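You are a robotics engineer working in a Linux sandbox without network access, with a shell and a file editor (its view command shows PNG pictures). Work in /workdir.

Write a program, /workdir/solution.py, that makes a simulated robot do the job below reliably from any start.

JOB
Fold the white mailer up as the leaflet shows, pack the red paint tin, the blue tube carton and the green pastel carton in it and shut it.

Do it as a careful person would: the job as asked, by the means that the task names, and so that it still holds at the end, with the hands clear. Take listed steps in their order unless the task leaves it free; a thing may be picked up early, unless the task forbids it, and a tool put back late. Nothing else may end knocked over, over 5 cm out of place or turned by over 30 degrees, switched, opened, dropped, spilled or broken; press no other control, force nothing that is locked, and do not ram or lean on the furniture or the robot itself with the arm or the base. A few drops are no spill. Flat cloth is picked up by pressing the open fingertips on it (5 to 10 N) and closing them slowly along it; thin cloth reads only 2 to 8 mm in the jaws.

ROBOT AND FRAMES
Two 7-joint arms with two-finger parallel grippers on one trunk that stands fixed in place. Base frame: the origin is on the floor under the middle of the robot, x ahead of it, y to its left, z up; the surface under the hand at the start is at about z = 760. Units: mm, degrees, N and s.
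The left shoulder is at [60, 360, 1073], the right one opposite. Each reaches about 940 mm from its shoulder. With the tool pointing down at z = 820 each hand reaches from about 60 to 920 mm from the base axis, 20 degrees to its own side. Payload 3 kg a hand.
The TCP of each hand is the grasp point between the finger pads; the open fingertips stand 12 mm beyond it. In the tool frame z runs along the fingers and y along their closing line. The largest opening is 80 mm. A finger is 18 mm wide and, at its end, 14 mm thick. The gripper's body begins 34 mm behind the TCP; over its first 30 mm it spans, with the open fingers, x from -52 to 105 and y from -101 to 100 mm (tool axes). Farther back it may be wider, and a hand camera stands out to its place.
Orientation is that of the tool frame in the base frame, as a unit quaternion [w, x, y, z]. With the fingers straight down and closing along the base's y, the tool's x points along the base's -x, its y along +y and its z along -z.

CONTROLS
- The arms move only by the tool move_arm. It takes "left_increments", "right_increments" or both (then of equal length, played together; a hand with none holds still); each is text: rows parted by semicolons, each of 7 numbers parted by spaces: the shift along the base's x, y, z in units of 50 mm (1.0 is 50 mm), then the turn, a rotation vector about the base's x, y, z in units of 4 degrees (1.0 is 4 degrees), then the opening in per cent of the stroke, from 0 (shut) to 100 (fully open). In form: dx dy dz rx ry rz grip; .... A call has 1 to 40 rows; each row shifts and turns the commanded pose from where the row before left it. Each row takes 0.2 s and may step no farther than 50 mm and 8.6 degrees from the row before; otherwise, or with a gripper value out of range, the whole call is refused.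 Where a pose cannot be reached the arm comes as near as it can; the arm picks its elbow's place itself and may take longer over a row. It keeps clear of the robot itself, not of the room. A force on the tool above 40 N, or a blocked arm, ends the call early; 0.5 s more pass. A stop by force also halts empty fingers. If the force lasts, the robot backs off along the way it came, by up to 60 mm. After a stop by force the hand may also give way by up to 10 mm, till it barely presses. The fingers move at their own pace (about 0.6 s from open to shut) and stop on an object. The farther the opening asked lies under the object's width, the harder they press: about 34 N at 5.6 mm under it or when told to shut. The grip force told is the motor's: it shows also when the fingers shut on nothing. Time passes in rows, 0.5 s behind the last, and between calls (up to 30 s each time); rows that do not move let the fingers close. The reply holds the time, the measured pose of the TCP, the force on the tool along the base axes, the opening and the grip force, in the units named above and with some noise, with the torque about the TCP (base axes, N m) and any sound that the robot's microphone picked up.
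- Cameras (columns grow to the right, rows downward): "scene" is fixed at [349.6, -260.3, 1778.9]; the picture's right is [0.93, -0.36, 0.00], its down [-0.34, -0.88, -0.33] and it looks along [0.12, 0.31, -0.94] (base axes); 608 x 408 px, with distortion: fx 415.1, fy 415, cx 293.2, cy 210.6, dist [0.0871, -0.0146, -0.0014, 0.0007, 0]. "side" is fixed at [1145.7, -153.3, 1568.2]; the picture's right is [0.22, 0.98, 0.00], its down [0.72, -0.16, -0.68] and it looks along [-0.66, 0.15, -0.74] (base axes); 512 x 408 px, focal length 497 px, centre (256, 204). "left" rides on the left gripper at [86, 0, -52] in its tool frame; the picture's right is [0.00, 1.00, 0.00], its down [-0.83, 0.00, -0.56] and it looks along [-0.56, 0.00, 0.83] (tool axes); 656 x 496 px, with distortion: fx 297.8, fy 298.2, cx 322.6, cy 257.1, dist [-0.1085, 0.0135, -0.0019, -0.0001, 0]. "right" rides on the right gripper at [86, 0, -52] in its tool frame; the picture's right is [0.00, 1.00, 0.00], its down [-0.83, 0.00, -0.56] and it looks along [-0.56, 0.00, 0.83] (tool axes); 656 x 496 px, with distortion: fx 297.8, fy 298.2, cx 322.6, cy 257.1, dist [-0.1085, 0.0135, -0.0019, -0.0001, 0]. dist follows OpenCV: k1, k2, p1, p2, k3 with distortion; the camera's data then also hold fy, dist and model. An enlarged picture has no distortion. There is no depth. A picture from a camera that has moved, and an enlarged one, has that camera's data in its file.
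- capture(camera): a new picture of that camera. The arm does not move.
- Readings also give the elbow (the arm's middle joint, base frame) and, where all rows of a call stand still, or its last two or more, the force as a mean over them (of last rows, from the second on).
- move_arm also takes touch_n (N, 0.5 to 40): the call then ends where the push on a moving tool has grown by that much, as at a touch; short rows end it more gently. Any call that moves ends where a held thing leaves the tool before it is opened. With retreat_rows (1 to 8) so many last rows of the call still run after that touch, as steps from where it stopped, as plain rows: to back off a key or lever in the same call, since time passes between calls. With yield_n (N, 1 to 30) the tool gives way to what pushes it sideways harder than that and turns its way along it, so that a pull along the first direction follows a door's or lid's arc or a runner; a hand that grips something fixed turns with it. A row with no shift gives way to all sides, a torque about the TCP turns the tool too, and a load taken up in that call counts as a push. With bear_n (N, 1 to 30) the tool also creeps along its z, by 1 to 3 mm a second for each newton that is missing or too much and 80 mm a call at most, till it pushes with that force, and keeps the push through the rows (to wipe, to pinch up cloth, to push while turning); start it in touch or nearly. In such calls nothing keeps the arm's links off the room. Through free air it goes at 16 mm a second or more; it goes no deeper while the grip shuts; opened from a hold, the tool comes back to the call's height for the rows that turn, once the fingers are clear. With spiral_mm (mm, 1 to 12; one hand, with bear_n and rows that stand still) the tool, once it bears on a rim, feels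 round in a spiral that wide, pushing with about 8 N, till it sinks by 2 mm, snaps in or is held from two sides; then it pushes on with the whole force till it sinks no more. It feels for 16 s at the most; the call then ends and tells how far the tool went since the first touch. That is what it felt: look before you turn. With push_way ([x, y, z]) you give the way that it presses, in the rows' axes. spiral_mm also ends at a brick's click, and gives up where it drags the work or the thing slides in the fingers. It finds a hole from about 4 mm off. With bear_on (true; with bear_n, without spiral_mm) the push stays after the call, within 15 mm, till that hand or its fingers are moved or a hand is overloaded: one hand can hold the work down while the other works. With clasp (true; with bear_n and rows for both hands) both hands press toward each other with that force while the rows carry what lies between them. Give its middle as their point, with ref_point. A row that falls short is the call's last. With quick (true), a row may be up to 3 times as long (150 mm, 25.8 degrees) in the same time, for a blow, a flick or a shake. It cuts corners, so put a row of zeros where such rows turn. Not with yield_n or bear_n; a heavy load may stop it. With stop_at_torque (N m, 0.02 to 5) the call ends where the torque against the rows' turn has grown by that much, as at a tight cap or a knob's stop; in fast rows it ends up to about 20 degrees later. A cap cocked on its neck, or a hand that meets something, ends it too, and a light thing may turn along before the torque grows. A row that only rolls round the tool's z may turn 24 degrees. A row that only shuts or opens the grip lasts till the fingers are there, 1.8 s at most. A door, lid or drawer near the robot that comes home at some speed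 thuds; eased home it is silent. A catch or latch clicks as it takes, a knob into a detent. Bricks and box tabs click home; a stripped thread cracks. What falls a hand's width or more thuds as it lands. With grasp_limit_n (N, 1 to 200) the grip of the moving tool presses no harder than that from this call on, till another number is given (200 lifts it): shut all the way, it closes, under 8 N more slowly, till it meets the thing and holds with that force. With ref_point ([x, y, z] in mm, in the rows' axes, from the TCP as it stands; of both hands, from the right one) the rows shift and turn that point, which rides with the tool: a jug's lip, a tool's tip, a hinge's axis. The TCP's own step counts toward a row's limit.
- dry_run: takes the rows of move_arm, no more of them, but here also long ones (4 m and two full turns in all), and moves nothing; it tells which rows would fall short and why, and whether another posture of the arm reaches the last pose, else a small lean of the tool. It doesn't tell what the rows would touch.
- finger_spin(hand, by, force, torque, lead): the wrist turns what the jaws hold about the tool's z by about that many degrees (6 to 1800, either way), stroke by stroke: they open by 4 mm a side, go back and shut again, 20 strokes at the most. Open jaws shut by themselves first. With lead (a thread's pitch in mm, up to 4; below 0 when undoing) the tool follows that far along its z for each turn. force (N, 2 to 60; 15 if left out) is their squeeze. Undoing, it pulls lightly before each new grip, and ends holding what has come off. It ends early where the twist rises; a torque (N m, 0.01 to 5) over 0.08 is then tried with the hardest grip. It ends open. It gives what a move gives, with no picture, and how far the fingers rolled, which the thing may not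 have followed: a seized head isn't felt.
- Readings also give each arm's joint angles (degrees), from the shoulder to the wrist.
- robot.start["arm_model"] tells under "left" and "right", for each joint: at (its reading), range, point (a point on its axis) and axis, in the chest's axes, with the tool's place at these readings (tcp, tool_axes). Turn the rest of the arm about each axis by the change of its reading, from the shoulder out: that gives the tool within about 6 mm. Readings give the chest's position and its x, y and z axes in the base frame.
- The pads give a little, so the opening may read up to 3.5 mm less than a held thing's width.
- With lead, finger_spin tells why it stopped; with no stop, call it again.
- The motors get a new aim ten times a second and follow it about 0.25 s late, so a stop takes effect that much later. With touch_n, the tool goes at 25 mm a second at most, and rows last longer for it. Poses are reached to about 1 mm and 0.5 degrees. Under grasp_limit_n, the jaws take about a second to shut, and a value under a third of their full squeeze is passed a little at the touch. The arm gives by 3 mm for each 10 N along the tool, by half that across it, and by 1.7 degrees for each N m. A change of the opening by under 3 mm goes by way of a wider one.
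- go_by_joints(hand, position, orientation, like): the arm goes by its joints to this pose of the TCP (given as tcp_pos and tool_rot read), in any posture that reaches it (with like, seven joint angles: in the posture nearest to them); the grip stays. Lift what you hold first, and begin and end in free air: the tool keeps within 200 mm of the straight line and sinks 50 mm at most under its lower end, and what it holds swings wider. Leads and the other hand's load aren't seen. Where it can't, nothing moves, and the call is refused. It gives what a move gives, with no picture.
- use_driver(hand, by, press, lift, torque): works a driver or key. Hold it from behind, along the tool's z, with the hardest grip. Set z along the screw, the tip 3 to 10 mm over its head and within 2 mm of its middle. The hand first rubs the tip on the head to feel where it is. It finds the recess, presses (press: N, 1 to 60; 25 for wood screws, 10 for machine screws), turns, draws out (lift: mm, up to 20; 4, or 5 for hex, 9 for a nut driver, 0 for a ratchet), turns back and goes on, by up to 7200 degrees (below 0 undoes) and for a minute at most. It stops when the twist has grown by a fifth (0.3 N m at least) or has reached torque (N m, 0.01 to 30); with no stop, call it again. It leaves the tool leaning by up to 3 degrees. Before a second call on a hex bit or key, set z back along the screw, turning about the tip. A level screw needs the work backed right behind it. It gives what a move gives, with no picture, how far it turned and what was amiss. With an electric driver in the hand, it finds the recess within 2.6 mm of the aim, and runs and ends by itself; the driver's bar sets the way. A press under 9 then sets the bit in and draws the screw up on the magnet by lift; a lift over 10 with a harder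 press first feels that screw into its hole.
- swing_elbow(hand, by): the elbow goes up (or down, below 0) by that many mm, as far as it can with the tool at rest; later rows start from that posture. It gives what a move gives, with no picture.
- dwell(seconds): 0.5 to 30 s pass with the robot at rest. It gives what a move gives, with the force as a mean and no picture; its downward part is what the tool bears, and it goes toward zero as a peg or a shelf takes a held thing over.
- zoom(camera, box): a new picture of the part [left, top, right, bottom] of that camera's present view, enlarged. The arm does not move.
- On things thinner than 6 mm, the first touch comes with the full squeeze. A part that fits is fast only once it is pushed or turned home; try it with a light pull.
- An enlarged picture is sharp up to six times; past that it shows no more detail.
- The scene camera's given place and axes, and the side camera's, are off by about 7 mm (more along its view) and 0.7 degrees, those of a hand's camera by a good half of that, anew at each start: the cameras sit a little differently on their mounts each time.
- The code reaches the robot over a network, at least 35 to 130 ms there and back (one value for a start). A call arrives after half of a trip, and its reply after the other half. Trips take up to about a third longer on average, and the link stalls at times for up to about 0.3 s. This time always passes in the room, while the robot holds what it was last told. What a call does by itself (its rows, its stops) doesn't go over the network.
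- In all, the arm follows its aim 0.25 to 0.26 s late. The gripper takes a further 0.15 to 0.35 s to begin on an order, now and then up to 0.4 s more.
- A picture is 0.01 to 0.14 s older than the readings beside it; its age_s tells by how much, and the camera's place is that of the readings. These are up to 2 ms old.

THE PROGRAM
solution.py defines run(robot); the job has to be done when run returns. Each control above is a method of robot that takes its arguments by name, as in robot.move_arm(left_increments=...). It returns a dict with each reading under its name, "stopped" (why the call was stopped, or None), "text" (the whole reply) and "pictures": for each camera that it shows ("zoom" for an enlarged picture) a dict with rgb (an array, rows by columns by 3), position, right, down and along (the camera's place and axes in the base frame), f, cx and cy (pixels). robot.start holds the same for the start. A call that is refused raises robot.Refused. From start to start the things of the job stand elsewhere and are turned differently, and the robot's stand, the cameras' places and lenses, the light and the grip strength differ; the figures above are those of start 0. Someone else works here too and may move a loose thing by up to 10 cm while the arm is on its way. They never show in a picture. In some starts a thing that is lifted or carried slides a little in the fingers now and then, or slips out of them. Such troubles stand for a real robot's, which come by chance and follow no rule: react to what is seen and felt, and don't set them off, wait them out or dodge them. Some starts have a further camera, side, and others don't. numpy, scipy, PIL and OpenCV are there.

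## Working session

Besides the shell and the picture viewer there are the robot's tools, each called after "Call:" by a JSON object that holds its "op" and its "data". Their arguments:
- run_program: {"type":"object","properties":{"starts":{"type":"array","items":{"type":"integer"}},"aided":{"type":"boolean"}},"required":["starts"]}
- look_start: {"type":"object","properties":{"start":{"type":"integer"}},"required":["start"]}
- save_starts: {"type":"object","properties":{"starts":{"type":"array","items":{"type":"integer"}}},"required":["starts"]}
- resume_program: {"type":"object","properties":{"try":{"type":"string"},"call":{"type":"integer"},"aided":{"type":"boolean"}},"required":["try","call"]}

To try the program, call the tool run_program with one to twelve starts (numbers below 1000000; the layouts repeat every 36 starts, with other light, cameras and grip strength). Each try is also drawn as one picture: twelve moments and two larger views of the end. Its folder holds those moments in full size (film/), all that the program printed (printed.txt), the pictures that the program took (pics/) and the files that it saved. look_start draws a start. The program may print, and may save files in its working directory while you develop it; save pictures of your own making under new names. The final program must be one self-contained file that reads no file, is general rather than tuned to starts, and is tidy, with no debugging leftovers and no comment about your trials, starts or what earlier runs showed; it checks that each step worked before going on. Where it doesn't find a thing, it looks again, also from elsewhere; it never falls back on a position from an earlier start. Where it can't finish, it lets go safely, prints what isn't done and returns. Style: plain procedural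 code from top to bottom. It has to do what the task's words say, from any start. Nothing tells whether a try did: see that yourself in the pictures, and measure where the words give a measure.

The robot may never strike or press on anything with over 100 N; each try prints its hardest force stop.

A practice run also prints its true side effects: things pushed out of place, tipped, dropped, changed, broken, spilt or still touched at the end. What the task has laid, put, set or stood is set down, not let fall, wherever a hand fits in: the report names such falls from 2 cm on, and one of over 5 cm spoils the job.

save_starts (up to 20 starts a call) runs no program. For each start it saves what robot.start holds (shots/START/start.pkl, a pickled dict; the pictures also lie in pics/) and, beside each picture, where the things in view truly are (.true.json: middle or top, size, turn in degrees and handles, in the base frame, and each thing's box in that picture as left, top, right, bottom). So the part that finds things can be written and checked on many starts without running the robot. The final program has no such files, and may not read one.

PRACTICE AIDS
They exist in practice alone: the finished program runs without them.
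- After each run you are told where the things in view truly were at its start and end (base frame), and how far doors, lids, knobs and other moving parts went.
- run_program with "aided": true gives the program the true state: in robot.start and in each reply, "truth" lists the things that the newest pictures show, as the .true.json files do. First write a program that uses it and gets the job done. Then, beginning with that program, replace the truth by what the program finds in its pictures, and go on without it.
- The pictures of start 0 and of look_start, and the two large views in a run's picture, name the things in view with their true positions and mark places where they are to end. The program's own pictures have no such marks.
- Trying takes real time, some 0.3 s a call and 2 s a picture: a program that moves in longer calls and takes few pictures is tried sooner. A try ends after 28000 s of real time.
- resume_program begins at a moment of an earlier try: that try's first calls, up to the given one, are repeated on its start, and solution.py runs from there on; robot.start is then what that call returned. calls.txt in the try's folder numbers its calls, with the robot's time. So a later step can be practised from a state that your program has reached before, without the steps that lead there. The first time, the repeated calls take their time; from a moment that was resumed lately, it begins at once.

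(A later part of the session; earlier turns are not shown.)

```bash
cd /workdir; cat p0.py; cat p3.py
```

```text
"""Fold the white mailer as its leaflet shows, pack the tin and the two cartons in it and shut it.

A hand is named by s: 1 is the right one, -1 the left one. The mailer's frame has its origin under the middle of its
floor, x along its long side, y toward the lid and z up. For the left hand x is mirrored, so that one routine serves
both sides. Lengths are in mm, angles in degrees, forces in N.
"""
import re
from itertools import combinations, permutations, product
from types import SimpleNamespace

import cv2
import numpy as np
from scipy.ndimage import gaussian_filter
from scipy.optimize import least_squares
from scipy.spatial.transform import Rotation as Rot

TABLE = 760
HAND = {1: 'right', -1: 'left'}
ITEMS = {'red paint tin': (110, 44, 18), 'blue tube carton': (82, 42, 17), 'green pastel carton': (52, 40, 17)}
DOWN = np.diag([-1., 1, -1])                              # the tool pointing down, its camera toward the robot
UPRIGHT = np.array([[0., -1, 0], [-1, 0, 0], [0, 0, -1]])  # the same in the mailer's frame
STAY = (None, None, None)                                 # a waypoint is (position, axes, opening); None keeps it
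# Postures of the arms. The wrists work best with the elbows out, but a wall may stand close by on the right.
UP, ASLANT, OUT = [8, 0, 5, 138, 0, 43, -32], [-76, 25, 91, 135, -33, 50, -8], [-75, 40, 92, 133, -48, 59, 2]
LINE = 80                                                 # so the mailer is finished this far to the left
G = SimpleNamespace()                                     # the robot, its last reply and what is known of the scene


class Mishap(Exception):
    """This attempt at a step has gone wrong."""


class Unfinished(Exception):
    """The job cannot be finished."""


# ---------------------------------------------------------------- geometry

def V(*a): return np.array(a, float)
def sin(a): return np.sin(np.radians(a))
def cos(a): return np.cos(np.radians(a))
def rx(a): return Rot.from_euler('x', a, degrees=True).as_matrix()
def ry(a): return Rot.from_euler('y', a, degrees=True).as_matrix()
def rz(a): return Rot.from_euler('z', a, degrees=True).as_matrix()
def wrap(a, period=360): return (a + period / 2) % period - period / 2
def place(state): return V(state['x'], state['y'], TABLE)
def mailer_axes(): return rz(G.box['yaw'])


def pose(s, p, spin=0, tx=0, ty=0, at=(0, 0, 0), grip=None):
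    """The waypoint that puts a point of the fingers at p in the mailer's frame.

    The point lies at `at` from the middle of the fingertips, before the hand leans. With spin 0 the jaws close along
    x and the camera is to the front; with 90 they close along y and the camera is outward. The hand's top leans to
    the front by tx and outward by ty.
    """
    frame, lean = mailer_axes() @ np.diag([s, 1., 1]), rx(tx) @ ry(ty)
    tcp = V(*p) + lean @ (V(0, 0, 12) - at)
    return place(G.box) + frame @ tcp, frame @ lean @ rz(spin) @ UPRIGHT @ np.diag([1., s, 1]), grip


def beside(s, p, pitch=0, at=(0, 0, 0), grip=None):
    """The same for a hand that lies on its side, pointing inward with its camera up."""
    return pose(s, p, -90, pitch, 75, at, grip)


def finger_point(s, at, spin=0):
    """Where the hand, as commanded, has that point of its fingers, in the mailer's frame."""
    p, R, _ = G.aim[s]
    offset = R @ np.diag([1., s, 1]) @ UPRIGHT.T @ (rz(-spin) @ at - (0, 0, 12))
    return mailer_axes().T @ (p + offset - place(G.box)) * (s, 1, 1)


def way(s, d): return mailer_axes() @ V(s * d[0], d[1], d[2])
def shift(s, d): return G.aim[s][0] + way(s, d), None, None
def opening(mm): return None, None, mm


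# ---------------------------------------------------------------- moving the arms

def reading(s, name): return np.array(G.reply[HAND[s] + '_' + name], float)
def width(s): return float(reading(s, 'gripper_width'))
def force(s): return reading(s, 'wrist_force')


def take_aim_from_readings(s, grip):
    """The commanded pose is the measured one, less what the arm gives under its load."""
    R, F = Rot.from_quat(np.roll(reading(s, 'tool_rot'), -1)).as_matrix(), force(s)
    G.aim[s] = reading(s, 'tcp_pos') - .15 * F - .15 * R[:, 2] * (R[:, 2] @ F), R, grip


def interpolate(now, waypoints, step, turn):
    poses = []
    for waypoint in waypoints:
        p, R, grip = goal = [old if new is None else new for old, new in zip(now, waypoint)]
        spin = Rot.from_matrix(R @ now[1].T).as_rotvec()
        n = max(1, int(np.ceil(max(np.linalg.norm(p - now[0]) / step, np.degrees(np.linalg.norm(spin)) / turn) - 1e-6)))
        poses += [(now[0] + (p - now[0]) * k / n, Rot.from_rotvec(spin * k / n).as_matrix() @ now[1], grip)
                  for k in range(1, n + 1)]
        now = goal
    return poses


def as_rows(now, poses):
    rows = []
    for before, (p, R, grip) in zip([now] + poses, poses):
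        spin = np.degrees(Rot.from_matrix(R @ before[1].T).as_rotvec())
        rows.append(' '.join('%.5f' % x for x in [*(p - before[0]) / 50, *spin / 4, grip / .8]))
    return ';'.join(rows)


def both(paths, step=40, turn=8, carrying=False, **options):
    """Take the hands through their waypoints together. Tells whether a touch that was asked for ended the move."""
    poses = {s: interpolate(G.aim[s], path, step, turn) for s, path in paths.items()}
    length = max(map(len, poses.values()))
    poses = {s: path + path[-1:] * (length - len(path)) for s, path in poses.items()}
    G.reply = G.robot.move_arm(**{HAND[s] + '_increments': as_rows(G.aim[s], poses[s][:40]) for s in poses}, **options)
    G.clicks += G.reply.get('heard', '').count('click')
    stopped, short = G.reply['stopped'] or '', 'out of reach' in G.reply['text']
    row = re.search(r'row (\d+)', stopped)
    done = int(row.group(1)) if row else min(length, 40)
    for s in poses:
        G.aim[s] = poses[s][done - 1]
        astray = np.linalg.norm(force(s)) < 2 < np.linalg.norm(reading(s, 'tcp_pos') - G.aim[s][0])
        if stopped or short or astray or 'bear_n' in options:
            take_aim_from_readings(s, G.aim[s][2])
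    if 'left the tool' in stopped:
        if carrying:
            raise Mishap('what the hand held slipped out')
        done -= 1
    elif stopped and 'touch_n' in options:
        return True
    elif stopped:
        raise Mishap(stopped)
    return done < length and both({s: poses[s][done:] for s in poses}, step, turn, carrying, **options)


def move(s, *waypoints, **options):
    return both({s: waypoints}, **options)


def take_posture(s, waypoint, joints):
    """Go to the waypoint in the posture nearest to these joint angles. A way isn't always found at the first asking."""
    quaternion = np.roll(Rot.from_matrix(waypoint[1]).as_quat(), 1)
    for _ in range(6):
        try:
            G.reply = G.robot.go_by_joints(hand=HAND[s], position=list(waypoint[0]), orientation=list(quaternion), like=joints)
            return take_aim_from_readings(s, G.aim[s][2])
        except G.robot.Refused:
            move(s, (G.aim[s][0] + (0, 0, 12), None, None))
    raise Mishap('the arm finds no way into its posture')


def home(*hands, elbows=None):
    """Take the hands to their own sides, and the arms into the posture last asked for."""
    G.elbows = elbows or G.elbows
    rest = {s: (V(540, G.line - 250 * s, TABLE + 200), rz(45 * s) @ DOWN, None) for s in hands}
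    upright = {s: [rest[s]] for s in hands if G.aim[s][1][2, 2] < -.5}
    if upright:
        both(upright)
    for s in hands:
        if np.abs(reading(s, 'joint angles') - G.elbows).max() > 12:
            take_posture(s, rest[s], G.elbows)


def lie_down(s):
    take_posture(s, beside(s, (210, 20, 170)), [-10, 35, 20, 125, 85, 60, 25])


def press(s, newtons):
    """Bear down with this force until the hand next moves."""
    for push in (5, newtons, newtons, newtons):
        move(s, *[STAY] * 4, bear_n=push, push_way=[0, 0, -1], bear_on=True)
        if push == newtons and force(s)[2] > .7 * newtons:
            return
    raise Mishap('the hand finds nothing to bear on')


def back_off():
    """Let go of whatever is held or touched, and take both hands clear."""
    for s in sorted(HAND, key=lambda s: -G.aim[s][0][2]):
        for leg in ('open', 'draw back', 'rise', 'home'):
            p, R, _ = G.aim[s]
            try:
                if leg == 'open':
                    move(s, opening(min(80, width(s) + 16)), STAY, grasp_limit_n=200)
                elif leg == 'draw back' and p[2] < TABLE + 190:
                    move(s, (p - 70 * R[:, 2], None, None), step=15)
                elif leg == 'rise' and p[2] < TABLE + 260:
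                    move(s, (V(p[0], p[1] - 50 * s, TABLE + 260), None, None), step=20)
                elif leg == 'home':
                    home(s)
            except (Mishap, G.robot.Refused) as trouble:
                print('While backing off:', trouble)


# ---------------------------------------------------------------- bringing the blank into place

# Where a hand can press on the flat blank, from its middle.
MIDDLE = V(0, 55, 0)
SPOTS = [V(s * x, y, 0) - MIDDLE for s in HAND for x, y in ((185, -25), (185, 25), (108, -80), (50, -88), (100, 175), (40, 245))]
MAT = 290    # a cutting mat begins this far behind the table's edge, and card catches on it when pushed up against it


def slide(goal, turn):
    """Press on the flat blank with both hands, side by side, and carry its middle to the goal while turning it."""
    axes = mailer_axes()
    start = place(G.box) + axes @ MIDDLE
    def margin(pair):
        ends = [[middle + rz(angle) @ axes @ spot for spot in pair] for middle, angle in ((start, 0), (goal, turn))]
        return min(min(left[1] - right[1] - 240, 3 * (min(left[0], right[0]) - G.edge - 22)) for right, left in ends)
    while max(map(margin, permutations(SPOTS, 2))) < 0 and abs(turn) > 5:
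        turn *= .9
    spots = dict(zip((1, -1), max(permutations(SPOTS, 2), key=margin)))
    def at(s, k, z):
        return start + (goal - start) * k + rz(turn * k) @ axes @ spots[s] + V(0, 0, 12 + z), rz(turn * (k - .5)) @ DOWN, 0
    both({s: [at(s, 0, 110)] for s in HAND})
    both({s: [at(s, 0, 9)] for s in HAND})
    push = dict(bear_n=6, push_way=[0, 0, -1])
    both({s: [STAY] * 7 for s in HAND}, **push)
    n = 2 + int((np.linalg.norm(goal - start) + 3.3 * abs(turn)) / 4)
    for part in np.array_split(np.arange(1, n + 1), 1 + n // 39):
        both({s: [at(s, k / n, G.aim[s][0][2] - TABLE - 12) for k in part] for s in HAND}, **push)
    both({s: [shift(s, (0, 0, 110))] for s in HAND})
    x, y, _ = goal - rz(turn) @ axes @ MIDDLE
    G.box.update(x=x, y=y, yaw=G.box['yaw'] + turn)


def berth():
    """The x for the floor's middle. If the flap doesn't lie on the mat already, the blank has to keep short of it."""
    flap = max((place(G.box) + mailer_axes() @ V(x, 268, 0))[0] for x in (-60, 60))
    return G.edge + (82 if flap > G.edge + MAT + 15 and abs(wrap(G.box['yaw'] + 90)) < 70 else 3)


def slide_toward_edge():
    goal = V(berth() + MIDDLE[1], 0, TABLE)
    off_the_mat_first = berth() < G.edge + 40 and (place(G.box) + mailer_axes() @ MIDDLE)[0] > goal[0] + 30
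    slide(goal, 0 if off_the_mat_first else np.clip(wrap(-90 - G.box['yaw']), -65, 65))


def at_edge():
    """Whether the blank lies square, with its front wall jutting out over the table's edge."""
    return abs(wrap(G.box['yaw'] + 90)) < 4 and abs(G.box['x'] - berth()) < 8 and abs(G.box['y']) < 60


def check_pinch(s, what):
    if not 1.3 < width(s) < 5:
        raise Mishap('the fingers have missed the ' + what)


def carry(x, y, yaw):
    """Pinch the front wall and slide the mailer to this place."""
    def at(z, grip): return pose(-1, (40, -59, z), 90, tx=6, grip=grip)
    move(-1, at(100, 46), at(36, 46), at(36, 0), STAY)
    check_pinch(-1, 'front wall')
    if G.box['x'] < G.edge + 25:    # tip it over the table's edge, so that the flap passes over the mat's
        move(-1, *[shift(-1, (0, y, z)) for y, z in ((0, -6), (32, -3), (55, 0), (88, 0))], step=8)
        G.box['x'] += 88
    start = V(G.box['x'], G.box['y'], yaw + wrap(G.box['yaw'] - yaw))
    change, path = V(x, y, yaw) - start, []
    for k in np.linspace(0, 1, 3 + int((np.linalg.norm(change[:2]) + 4 * abs(change[2])) / 18)):
        G.box.update(zip(('x', 'y', 'yaw'), start + k * change))
        path.append(at(37, 0))
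    move(-1, *path, at(36, 0), at(36, 30), STAY, at(100, 30))


def lies_at(x, y, yaw):
    return np.hypot(G.box['x'] - x, G.box['y'] - y) < 20 and abs(wrap(G.box['yaw'] - yaw)) < 6


# ---------------------------------------------------------------- folding
# Card springs back by some two fifths, so each fold is taken well past square and held there for a while.

def front_wall():
    """Push against the jutting edge of the front wall, so that it rises with the finger, and fold it over."""
    def at(y, z, lean, up=0): return pose(-1, (62, y, z), 180, tx=lean, at=(0, 9, up), grip=0)
    def rim(a, off=0, up=0): return at(-54 - 59 * cos(a) - off, 1 + 58 * sin(a) + up, 12 + a / 14, 13.5)
    angle = G.box['front']
    both({1: [pose(1, (116, 32, 130), 110, grip=80), pose(1, (94, 32, 60), 180), pose(1, (94, 32, 8), 180)],
          -1: [pose(-1, (130, -100, 140), 110, grip=0), rim(angle, 9, 70), rim(angle, 9)]})
    press(1, 22)
    if angle < 25:
        push = dict(bear_n=7, push_way=list(way(-1, (0, 1, 0))))
        move(-1, *[STAY] * 7, **push)
        move(-1, *[shift(-1, (0, 58.5 * (cos(angle) - cos(a)), 58.5 * (sin(a) - sin(angle))))
                   for a in np.linspace(angle, 40, 12)[1:]], step=4, **push)
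    if move(-1, *[rim(a) for a in (32, 40, 48, 56, 65, 74) if a > (angle if angle > 25 else 40)], at(-53, 43, 18), step=9, touch_n=14):
        raise Mishap('the front wall has caught on the finger')
    move(-1, at(-39, 36, 18), at(-27, 30, 18), at(-21, 25, 18), *[STAY] * 18, step=9)
    move(-1, at(-33, 38, 18), at(-55, 47, 18), at(-80, 40, 18), at(-95, 45, 18), at(-95, 90, 10), step=20)
    move(1, shift(1, (0, 0, 90)))
    G.box['front'] = 78


def meet_edge(s, d):
    """Lower the fingers to the table and move them along d till they push against the card's edge."""
    move(s, shift(s, (0, 0, -16)), step=4, touch_n=2)
    push = dict(bear_n=4, push_way=list(way(s, d)))
    for k in range(5):
        before = reading(s, 'tcp_pos')
        move(s, *[shift(s, (0, 0, .3 * (k == 0)))] * 5, **push)
        if -force(s) @ way(s, d) > 2.2 and (reading(s, 'tcp_pos') - before) @ way(s, d) < 1.5:
            return push
    raise Mishap("the finger has missed the card's edge")


def lift_far_edge():
    """Lift the flap's edge with one finger, get the other finger under it, and raise it half way. Gives that finger's x."""
    def at(p, spin, lean, roll, finger, up=0): return pose(1, p, spin, -lean, roll, rz(spin) @ (29.5 * finger, -9, up), 30)
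    move(1, at((-42, 278, 90), 5, 0, 0, -1), at((-42, 278, 8), 5, 0, 0, -1))
    push = meet_edge(1, (0, -1, 0))
    p = finger_point(1, rz(5) @ (-29.5, -9, 0))
    move(1, at(p + (0, -1, 23), 5, 0, 20, -1), at(p + (0, -1.5, 25), 0, 18, 20, -1), at(p + (0, -1.5, 27), -2, 18, 20, -1), turn=3, **push)
    x, y, _ = finger_point(1, rz(-2) @ (29.5, -9, 18))
    rim = [at((x, 54 + (y - 54) * cos(a), 1.5 + (y - 54) * sin(a)), spin, lean, roll, 1, up) for a, spin, lean, roll, up in (
        (9, -2, 22, 14, 17), (13, -2, 25, 6, 16), (20, 0, 27, 0, 15), (28, 2, 28, 0, 15), (36, 2, 28, 0, 15), (45, 2, 25, 0, 15),
        (52, 2, 20, 0, 15))]
    move(1, *rim, step=10, turn=4)
    return x


def back_wall():
    """Hold the blank down at its side, and fold the back wall over by the lid."""
    def behind(a, r, lean, spin=0):
        return pose(1, (x, 54 + r * cos(a), 1.5 + r * sin(a)), spin, lean, np.clip(a - 55, 0, 18), (14.5, -9, 0), 0)
    move(-1, pose(-1, (190, -8, 110), 90, ty=15, at=(9, 0, 0), grip=46), pose(-1, (177, -8, 8), 90, ty=15, at=(9, 0, 0)))
    press(-1, 20)
    if G.box['back'] < 12:
        x, angle = lift_far_edge(), 52
    else:
        x, angle = 15, G.box['back'] - 5
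        move(1, behind(angle + 15, 270, -20), behind(angle - 3, 240, -20))
    arc = [(10, 208, -28), (20, 208, -28), (30, 208, -28), (40, 207, -26), (48, 206, -22), (57, 204, -18), (62, 202, -15), (70, 201, -8),
           (80, 200, 0), (90, 200, 0, 5), (100, 198, -3, 10), (110, 195, -8, 15), (120, 190, -14, 20), (130, 182, -20, 20),
           (139, 160, -25, 20), (141, 110, -28, 20), (142, 53, -28, 20)]
    move(1, *[behind(*point) for point in arc if point[0] > angle - 4], step=18)
    move(1, behind(156, 53, -28, 20), *[STAY] * 78, step=10)
    move(1, *[behind(*point) for point in arc[:6:-1]], pose(1, (x, 160, 200), ty=15), pose(1, (120, 160, 240)), pose(1, (240, 120, 220)), step=30)
    home(1)
    move(-1, shift(-1, (10, 0, 100)))
    G.box.update(back=87, lid=2)


def hold_front(s, x, lean, y):
    """Pinch the front wall, set it upright and hold the mailer down by it."""
    def at(z, grip, out=0, y=y): return pose(s, (x + out * sin(lean), y, z), 90, tx=-54 - y, ty=lean, grip=grip)
    move(s, at(140, 46, 105, -70), at(85, 46, 50), at(38, 46), at(38, 0), STAY, at(38, 0, y=-54.5))
    check_pinch(s, 'front wall')
    press(s, 12)
    G.box['front'] = 89


def let_go(s):
    p, R, _ = G.aim[s]
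    move(s, opening(30), STAY, (p - 35 * R[:, 2], None, None), (p - 70 * R[:, 2] + way(s, (0, -60, 0)), None, None),
         pose(s, (200, -110, 150), 90, grip=30))


def back_ear(s):
    """Reach behind the ear from under the wing, and sweep it in."""
    def at(a, r, spin, lean, out, grip, off=1.5):
        p = V(85, 57 + max(0, a - 110) * .2, 34) + r * V(cos(a), -sin(a), 0) + off * V(sin(a), cos(a), 0)
        return pose(s, p, spin, lean * cos(spin), lean * sin(spin) + out, rz(spin) @ V(grip / 2, 9, 0), grip)
    p, R, _ = pose(s, (119, 87, 34), 100, 8, 25, rz(100) @ V(40, 9, 0))
    move(s, *[(p + way(s, d), R, 80) for d in ((70, 0, 70), (30, 0, 5), (0, 0, 0))])
    arc = [at(0, 34, 90, 25, 0, 80), at(20, 34, 75, 25, 0, 80), at(40, 33, 55, 25, 0, 66), at(60, 32, 35, 22, 0, 52),
           at(80, 31, 12, 16, 9, 40), at(100, 30, 0, 14, 16, 36), at(120, 30, 0, 14, 17, 36), at(140, 31, 0, 15, 17, 36),
           at(162, 32, 0, 16, 17, 36)]
    move(s, *arc, *[STAY] * 20, step=8, turn=7)
    move(s, *arc[-2:4:-1], at(75, 33, 0, 14, 14, 50), step=14)
    move(s, shift(s, (10, -12, 60)), step=25)
    G.box.update({('back ear', s): 90, 'back': 66})


def front_ear(s):
    def at(a, r=38, off=1.5):
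        p = V(85, -57, 24) + r * V(cos(a), sin(a), 0) + off * V(sin(a), -cos(a), 0)
        return pose(s, p, ty=12, at=(-14.5, 9 if a <= 90 else -9, 0), grip=0)
    p, R, _ = at(0, 32, 16)
    move(s, (p + V(0, 0, 70), R, 0), (p, R, 0))
    arc = [at(0, 32), at(20, 36), at(40), at(60, 42), at(85, 44), at(100, 28), at(120, 34), at(140), at(154)]
    move(s, *arc, *[STAY] * 20, step=8)
    move(s, *arc[-2:4:-1], at(70, 30), step=14)
    move(s, shift(s, (22, -10, 80)), step=25)
    G.box['front ear', s] = 90


def ears(s):
    hold_front(-s, 57, 28, -59)
    back_ear(s)
    front_ear(s)
    home(s)
    let_go(-s)


def stand_back_wall(s):
    """Push the sagging back wall upright again, so that its ears lie low enough for the side wall to roll over them."""
    def at(a, x=35): return pose(s, (x, 54 + 203 * cos(a), 1.5 + 203 * sin(a)), ty=15, at=(0, -9, 0), grip=0)
    move(s, at(72, 200), at(53, 200), at(53), step=30)
    move(s, at(62), at(72), at(83), at(96), *[STAY] * 10, at(83), at(72), at(72, 200), step=20)
    G.box.update(back=87, lid=1)


def astride(s, grip, z, x=90.5, lean=0):
    """The jaws astride a side wall, with the outer one's tip at x."""
    return pose(s, (x, -8, z), ty=lean, at=(grip / 2, 0, 0), grip=grip)


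def lift_side_edge(s):
    """Lift the side's edge as was done with the flap's. Gives the finger's y."""
    def at(p, spin, lean, roll, finger, up=0): return pose(s, p, 90 + spin, roll, lean, rz(spin) @ (-9, 29.5 * finger, up), 30)
    def rim(a, lean, roll, up): return at((88 + (x - 88) * cos(a), y, 1.5 + (x - 88) * sin(a)), -2, lean, roll, -1, up)
    move(s, at((220, 29, 80), 5, 0, 0, 1), at((220, 29, 8), 5, 0, 0, 1))
    push = meet_edge(s, (-1, 0, 0))
    p = finger_point(s, rz(5) @ (-9, 29.5, 0), 90)
    move(s, at(p + (-1, 0, 20), 5, 0, 18, 1), at(p + (-2, 0, 23), 0, 16, 18, 1), at(p + (-2.5, 0, 25), -2, 16, 18, 1), turn=3, **push)
    x, y, _ = finger_point(s, rz(-2) @ (-9, -29.5, 17), 90)
    move(s, rim(13, 22, 14, 17), rim(16, 27, 9, 16), rim(21, 34, 4, 16), rim(29, 40, 0, 17), rim(40, 40, 0, 18), step=8, turn=4)
    return y


def roll_side(s):
    """Stand the outer wall up and roll the inner wall over it, ending with the jaws astride the two."""
    def up(a, r, roll, lean): return pose(s, (89.7 + r * cos(a), y, 1.5 + r * sin(a)), 90, roll, lean, (-9, -14.5, 0), 0)
    def over(a, spin, grip, y=-10, roll=0):
        p = V(88.2 - 46 * sin(a), y, 60.6 + 46 * cos(a)) + 1.5 * V(cos(a), 0, sin(a))
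        return pose(s, p, spin, roll, 10, (-(grip / 2 + 14.5) * cos(spin) - 9 * sin(spin), 0, 0), grip)
    angle, y = G.box['outer', s], -30
    if G.box['inner', s]:    # it has been rolled, and has sprung half open
        move(s, *[astride(s, *point) for point in ((70, 110, 200, 45), (70, 32, 170, 45), (70, 34, 130, 45), (70, 46, 108, 45),
                                                   (70, 50, 90.5, 40), (60, 50, 90.5, 20), (48, 50), (48, 38))], step=12, turn=5)
        return
    if angle < 12:
        y = lift_side_edge(s)
    else:
        move(s, up(angle + 15, 190, 0, 40), up(angle - 7, 150, 0, 40), up(angle - 7, 112, 0, 40), step=15)
    move(s, up(48, 106, 5, 36), up(58, 106, 10, 27), up(68, 107, 18, 19), up(80, 107, 18, 14),
         over(0, 90, 0, y + 14, 18), over(25, 90, 0, y + 14, 18), over(35, 45, 0, -14, 10), over(40, 0, 0), step=10)
    G.box.update({('outer', s): 50, ('top', s): 46, ('inner', s): 50})
    move(s, over(45, 0, 56), over(65, 0, 56), astride(s, 56, 70, 98.5), astride(s, 56, 48, 98.5), astride(s, 48, 38), step=8)


def lock_side(s):
    """Squeeze the side wall together, then push it down with a light grip till its two tabs click into their slots."""
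    G.clicks = 0
    move(s, astride(s, 36, 30), astride(s, 34, 22), STAY, step=6)
    for push in (18, 22, 26):
        move(s, astride(s, 24, 22), STAY, astride(s, 16, 22), STAY, astride(s, 0, 22, 85.2), *[STAY] * 4, step=6, grasp_limit_n=200)
        for _ in range(4):
            if width(s) > 10.5:    # the tabs drag on the floor: rock them free
                move(s, astride(s, 0, 22, 85.2, 5), astride(s, 0, 22, 85.2), STAY, STAY, turn=2)
        if not 7 < width(s) < 12:
            continue
        move(s, *[STAY] * 14, bear_n=push, push_way=[0, 0, -1], grasp_limit_n=10)
        if G.clicks:
            move(s, opening(14), STAY)
            move(s, *[STAY] * 8, bear_n=16, push_way=[0, 0, -1])
            G.box.update({('outer', s): 90, ('top', s): 88, ('inner', s): 92, ('front ear', s): 90, ('back ear', s): 90, 'back': 89, 'lid': 0})
            break
    move(s, opening(30), STAY, shift(s, (0, 0, 70)), shift(s, (60, -50, 100)), grasp_limit_n=200)
    return G.clicks > 0


def side_wall(s):
    hold_front(-s, 50, 28, -55)
    if not G.locked[-s]:
        stand_back_wall(s)
    roll_side(s)
    G.locked[s] = lock_side(s)
    home(s)
    let_go(-s)


def wing(s):
    """Take the lid's wing between the open jaws and fold it onto the lid."""
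    def at(x, y, z, grip=38): return pose(s, (x, y + grip / 2, z), 90, ty=68, at=(-9, 0, 0), grip=grip)
    hold_front(-s, 10, 13, -54.5)
    arc = [at(110, 82, 105), at(110, 68, 105), at(109, 54, 105), at(103, 41, 106), at(92, 31, 108), at(78, 25, 111),
           at(62, 23, 114), at(47, 24, 116, 34), at(44, 32, 116, 24), at(44, 42, 116, 13)]
    move(s, pose(s, (220, 100, 150), 90, ty=35, grip=38), at(150, 85, 115), arc[0])
    move(s, *arc[1:], *[STAY] * 45, step=7)
    move(s, *arc[-2:4:-1], at(110, 25, 115), at(160, 25, 130), pose(s, (220, 25, 160), 90, ty=30), step=20)
    G.box['wing', s] = 93
    home(s)
    let_go(-s)


def tuck_flap():
    """Pinch the flap and fold it, while bending the lid far back, so that it stays clear of the packing."""
    def at(back, fold, grip=0, r=30):
        p = V(25, 54, 60.5) + 104.5 * V(0, sin(back), cos(back)) + r * V(0, sin(back - fold), cos(back - fold))
        return pose(1, p + V(max(0, r - 30) * .4, 0, 0), 90, fold - back, 20, grip=grip)
    hold_front(-1, 10, 13, -54.5)
    move(1, pose(1, (170, 50, 270), 90, ty=20, grip=40), at(-2, 0, 40, 75), at(-2, 0, 40), at(-2, 0), STAY)
    check_pinch(1, 'tuck flap')
    arc = [at(10, 12), at(22, 28), at(35, 45), at(48, 62), at(62, 77), at(76, 90), at(90, 100), at(104, 108)]
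    move(1, *arc, *[STAY] * 15, at(90, 96), at(74, 80), at(57, 62), step=12, turn=5)
    move(1, at(57, 62, 30), STAY, at(57, 62, 30, 90), pose(1, (170, 60, 220), 90, ty=20))
    G.box.update(back=90, lid=-55, flap=58)
    home(1)
    let_go(-1)


def shut():
    """Push the lid over, steer its flap in behind the front wall between the open jaws, and press it home."""
    def on_lid(a, r, off, x): return V(x, 58, 60.5) + r * V(0, -sin(a), cos(a)) + off * V(0, cos(a), sin(a))
    def behind(a, r, off, pitch=0, x=60): return beside(1, on_lid(a, r, off, x), pitch, grip=0)
    def at(a, r, pitch=0): return beside(1, on_lid(a, r, 1.5, 57), pitch, (9, 24, 0), 48)
    def fold(a, flap, depth):
        """One jaw on the lid at angle a, the other that deep down the flap, which it holds at that angle."""
        slant = np.degrees(np.arcsin(depth * sin(flap) / 46.5))
        return at(a, 104.5 + depth * cos(flap) - 46.5 * cos(slant), a - 90 + slant)
    lie_down(-1)
    move(-1, *[beside(-1, (x, -8, z), at=(9, 0, 0), grip=50) for x, z in ((130, 90), (87, 70))])
    press(-1, 18)
    lie_down(1)
    move(1, behind(-60, 88, 40, x=130), behind(-60, 88, 40))
    move(1, behind(-50, 86, 22), behind(-30, 84, 21), behind(0, 84, 17), behind(20, 84, 18), behind(34, 84, 18, -20),
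         behind(46, 72, 10.5, -44, 55), step=12)
    move(1, opening(48), STAY, at(46, 88, -40), fold(46, 45, 41), step=8)
    for stage in ((46, 60, 42), (46, 74, 40), (46, 86, 37), (46, 100, 35), (48, 110, 34), (56, 110, 32), (64, 106, 28), (72, 100, 21)):
        if move(1, fold(*stage), STAY, step=6, turn=4, touch_n=15):
            raise Mishap('the lid is stuck')
    move(1, at(73, 60), at(77, 82), at(88, 86), step=6, turn=4)
    move(1, *[STAY] * 20, bear_n=10, push_way=[0, 0, -1])
    for s in HAND:
        move(s, shift(s, (0, 0, 12)), shift(s, (10, 0, 40)), beside(s, (210, 20, 170)), step=15)
    G.box.update(lid=90, flap=90)


# ---------------------------------------------------------------- the job

def achieve(what, step, done, unsure=(), tries=3):
    """Do the step and look at what came of it, until it is done."""
    for _ in range(tries):
        if done():
            return
        try:
            step()
            home(1, -1)
        except Mishap as trouble:
            print('Trying to %s: %s' % (what, trouble))
            back_off()
        look(*unsure)
    if not done():
        raise Unfinished('could not ' + what)


def bring_to(x, y, yaw):
    achieve('slide the mailer into place', lambda: carry(x, y, yaw), lambda: lies_at(x, y, yaw))


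def fold_up():
    home(1, -1, elbows=OUT)
    achieve('bring the blank to the edge', slide_toward_edge, at_edge, tries=10)
    achieve('fold the front wall', front_wall, lambda: G.box['front'] > 73, ['front'])
    bring_to(G.edge + 88, -30, -100 - (G.edge - 320) / 4)    # turned so that the far edge is within reach
    achieve('fold the back wall', back_wall, lambda: G.box['back'] > 81, ['back'])
    G.line = LINE
    bring_to(min(590, G.edge + 220), LINE, -90)
    for s in (1, -1):
        pair = [('front ear', s), ('back ear', s)]
        achieve('fold the ears in', lambda: ears(s), lambda: min(G.box[ear] for ear in pair) > 65, ['back', *pair])
    for s in (-1, 1):
        achieve('roll the side wall in', lambda: side_wall(s), lambda: G.locked[s] and G.box['outer', s] > 75, [('outer', s)])
    home(1, -1, elbows=UP)
    for s in (-1, 1):
        achieve("fold the lid's wing", lambda: wing(s), lambda: G.box['wing', s] > 87, [('wing', s)])
    achieve('fold the tuck flap', tuck_flap, lambda: G.box['lid'] < -35 and G.box['flap'] > 30, ['lid', 'flap'])


def pack_all():
    G.level = 3
    home(1, -1, elbows=ASLANT)
    for name, (_, _, high) in ITEMS.items():
        for _ in range(8):
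            s = -1 if G.items[name]['y'] > G.box['y'] else 1
            try:
                pack(s, name)
            except Mishap as trouble:
                print('Packing the %s: %s' % (name, trouble))
                back_off()
            if in_box(s, name):
                break
            look_for(name)
        else:
            raise Unfinished('could not pack the ' + name)
        G.level += high
        del G.items[name]
        home(1, -1)
        look()


def run(robot):
    G.robot, G.reply, G.aim, G.clicks, G.line, G.elbows = robot, robot.start, {}, 0, 0, UP
    G.white, G.locked = {s: V(.06, .02) for s in HAND}, {s: False for s in HAND}
    for s in HAND:
        take_aim_from_readings(s, min(80, width(s)))
    stages = [('find the things', survey), ('make room', clear_room), ('fold the mailer up', fold_up), ('pack it', pack_all),
              ('shut it', lambda: achieve('shut the lid', shut, lambda: G.box['lid'] > 82, ['lid']))]
    for k, (_, stage) in enumerate(stages):
        try:
            stage()
        except (Unfinished, Mishap, robot.Refused) as trouble:
            back_off()
            return print('Stopped: %s. Not done: %s.' % (trouble, ', '.join(name for name, _ in stages[k:])))
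    print('The mailer is folded, packed and shut.')
```

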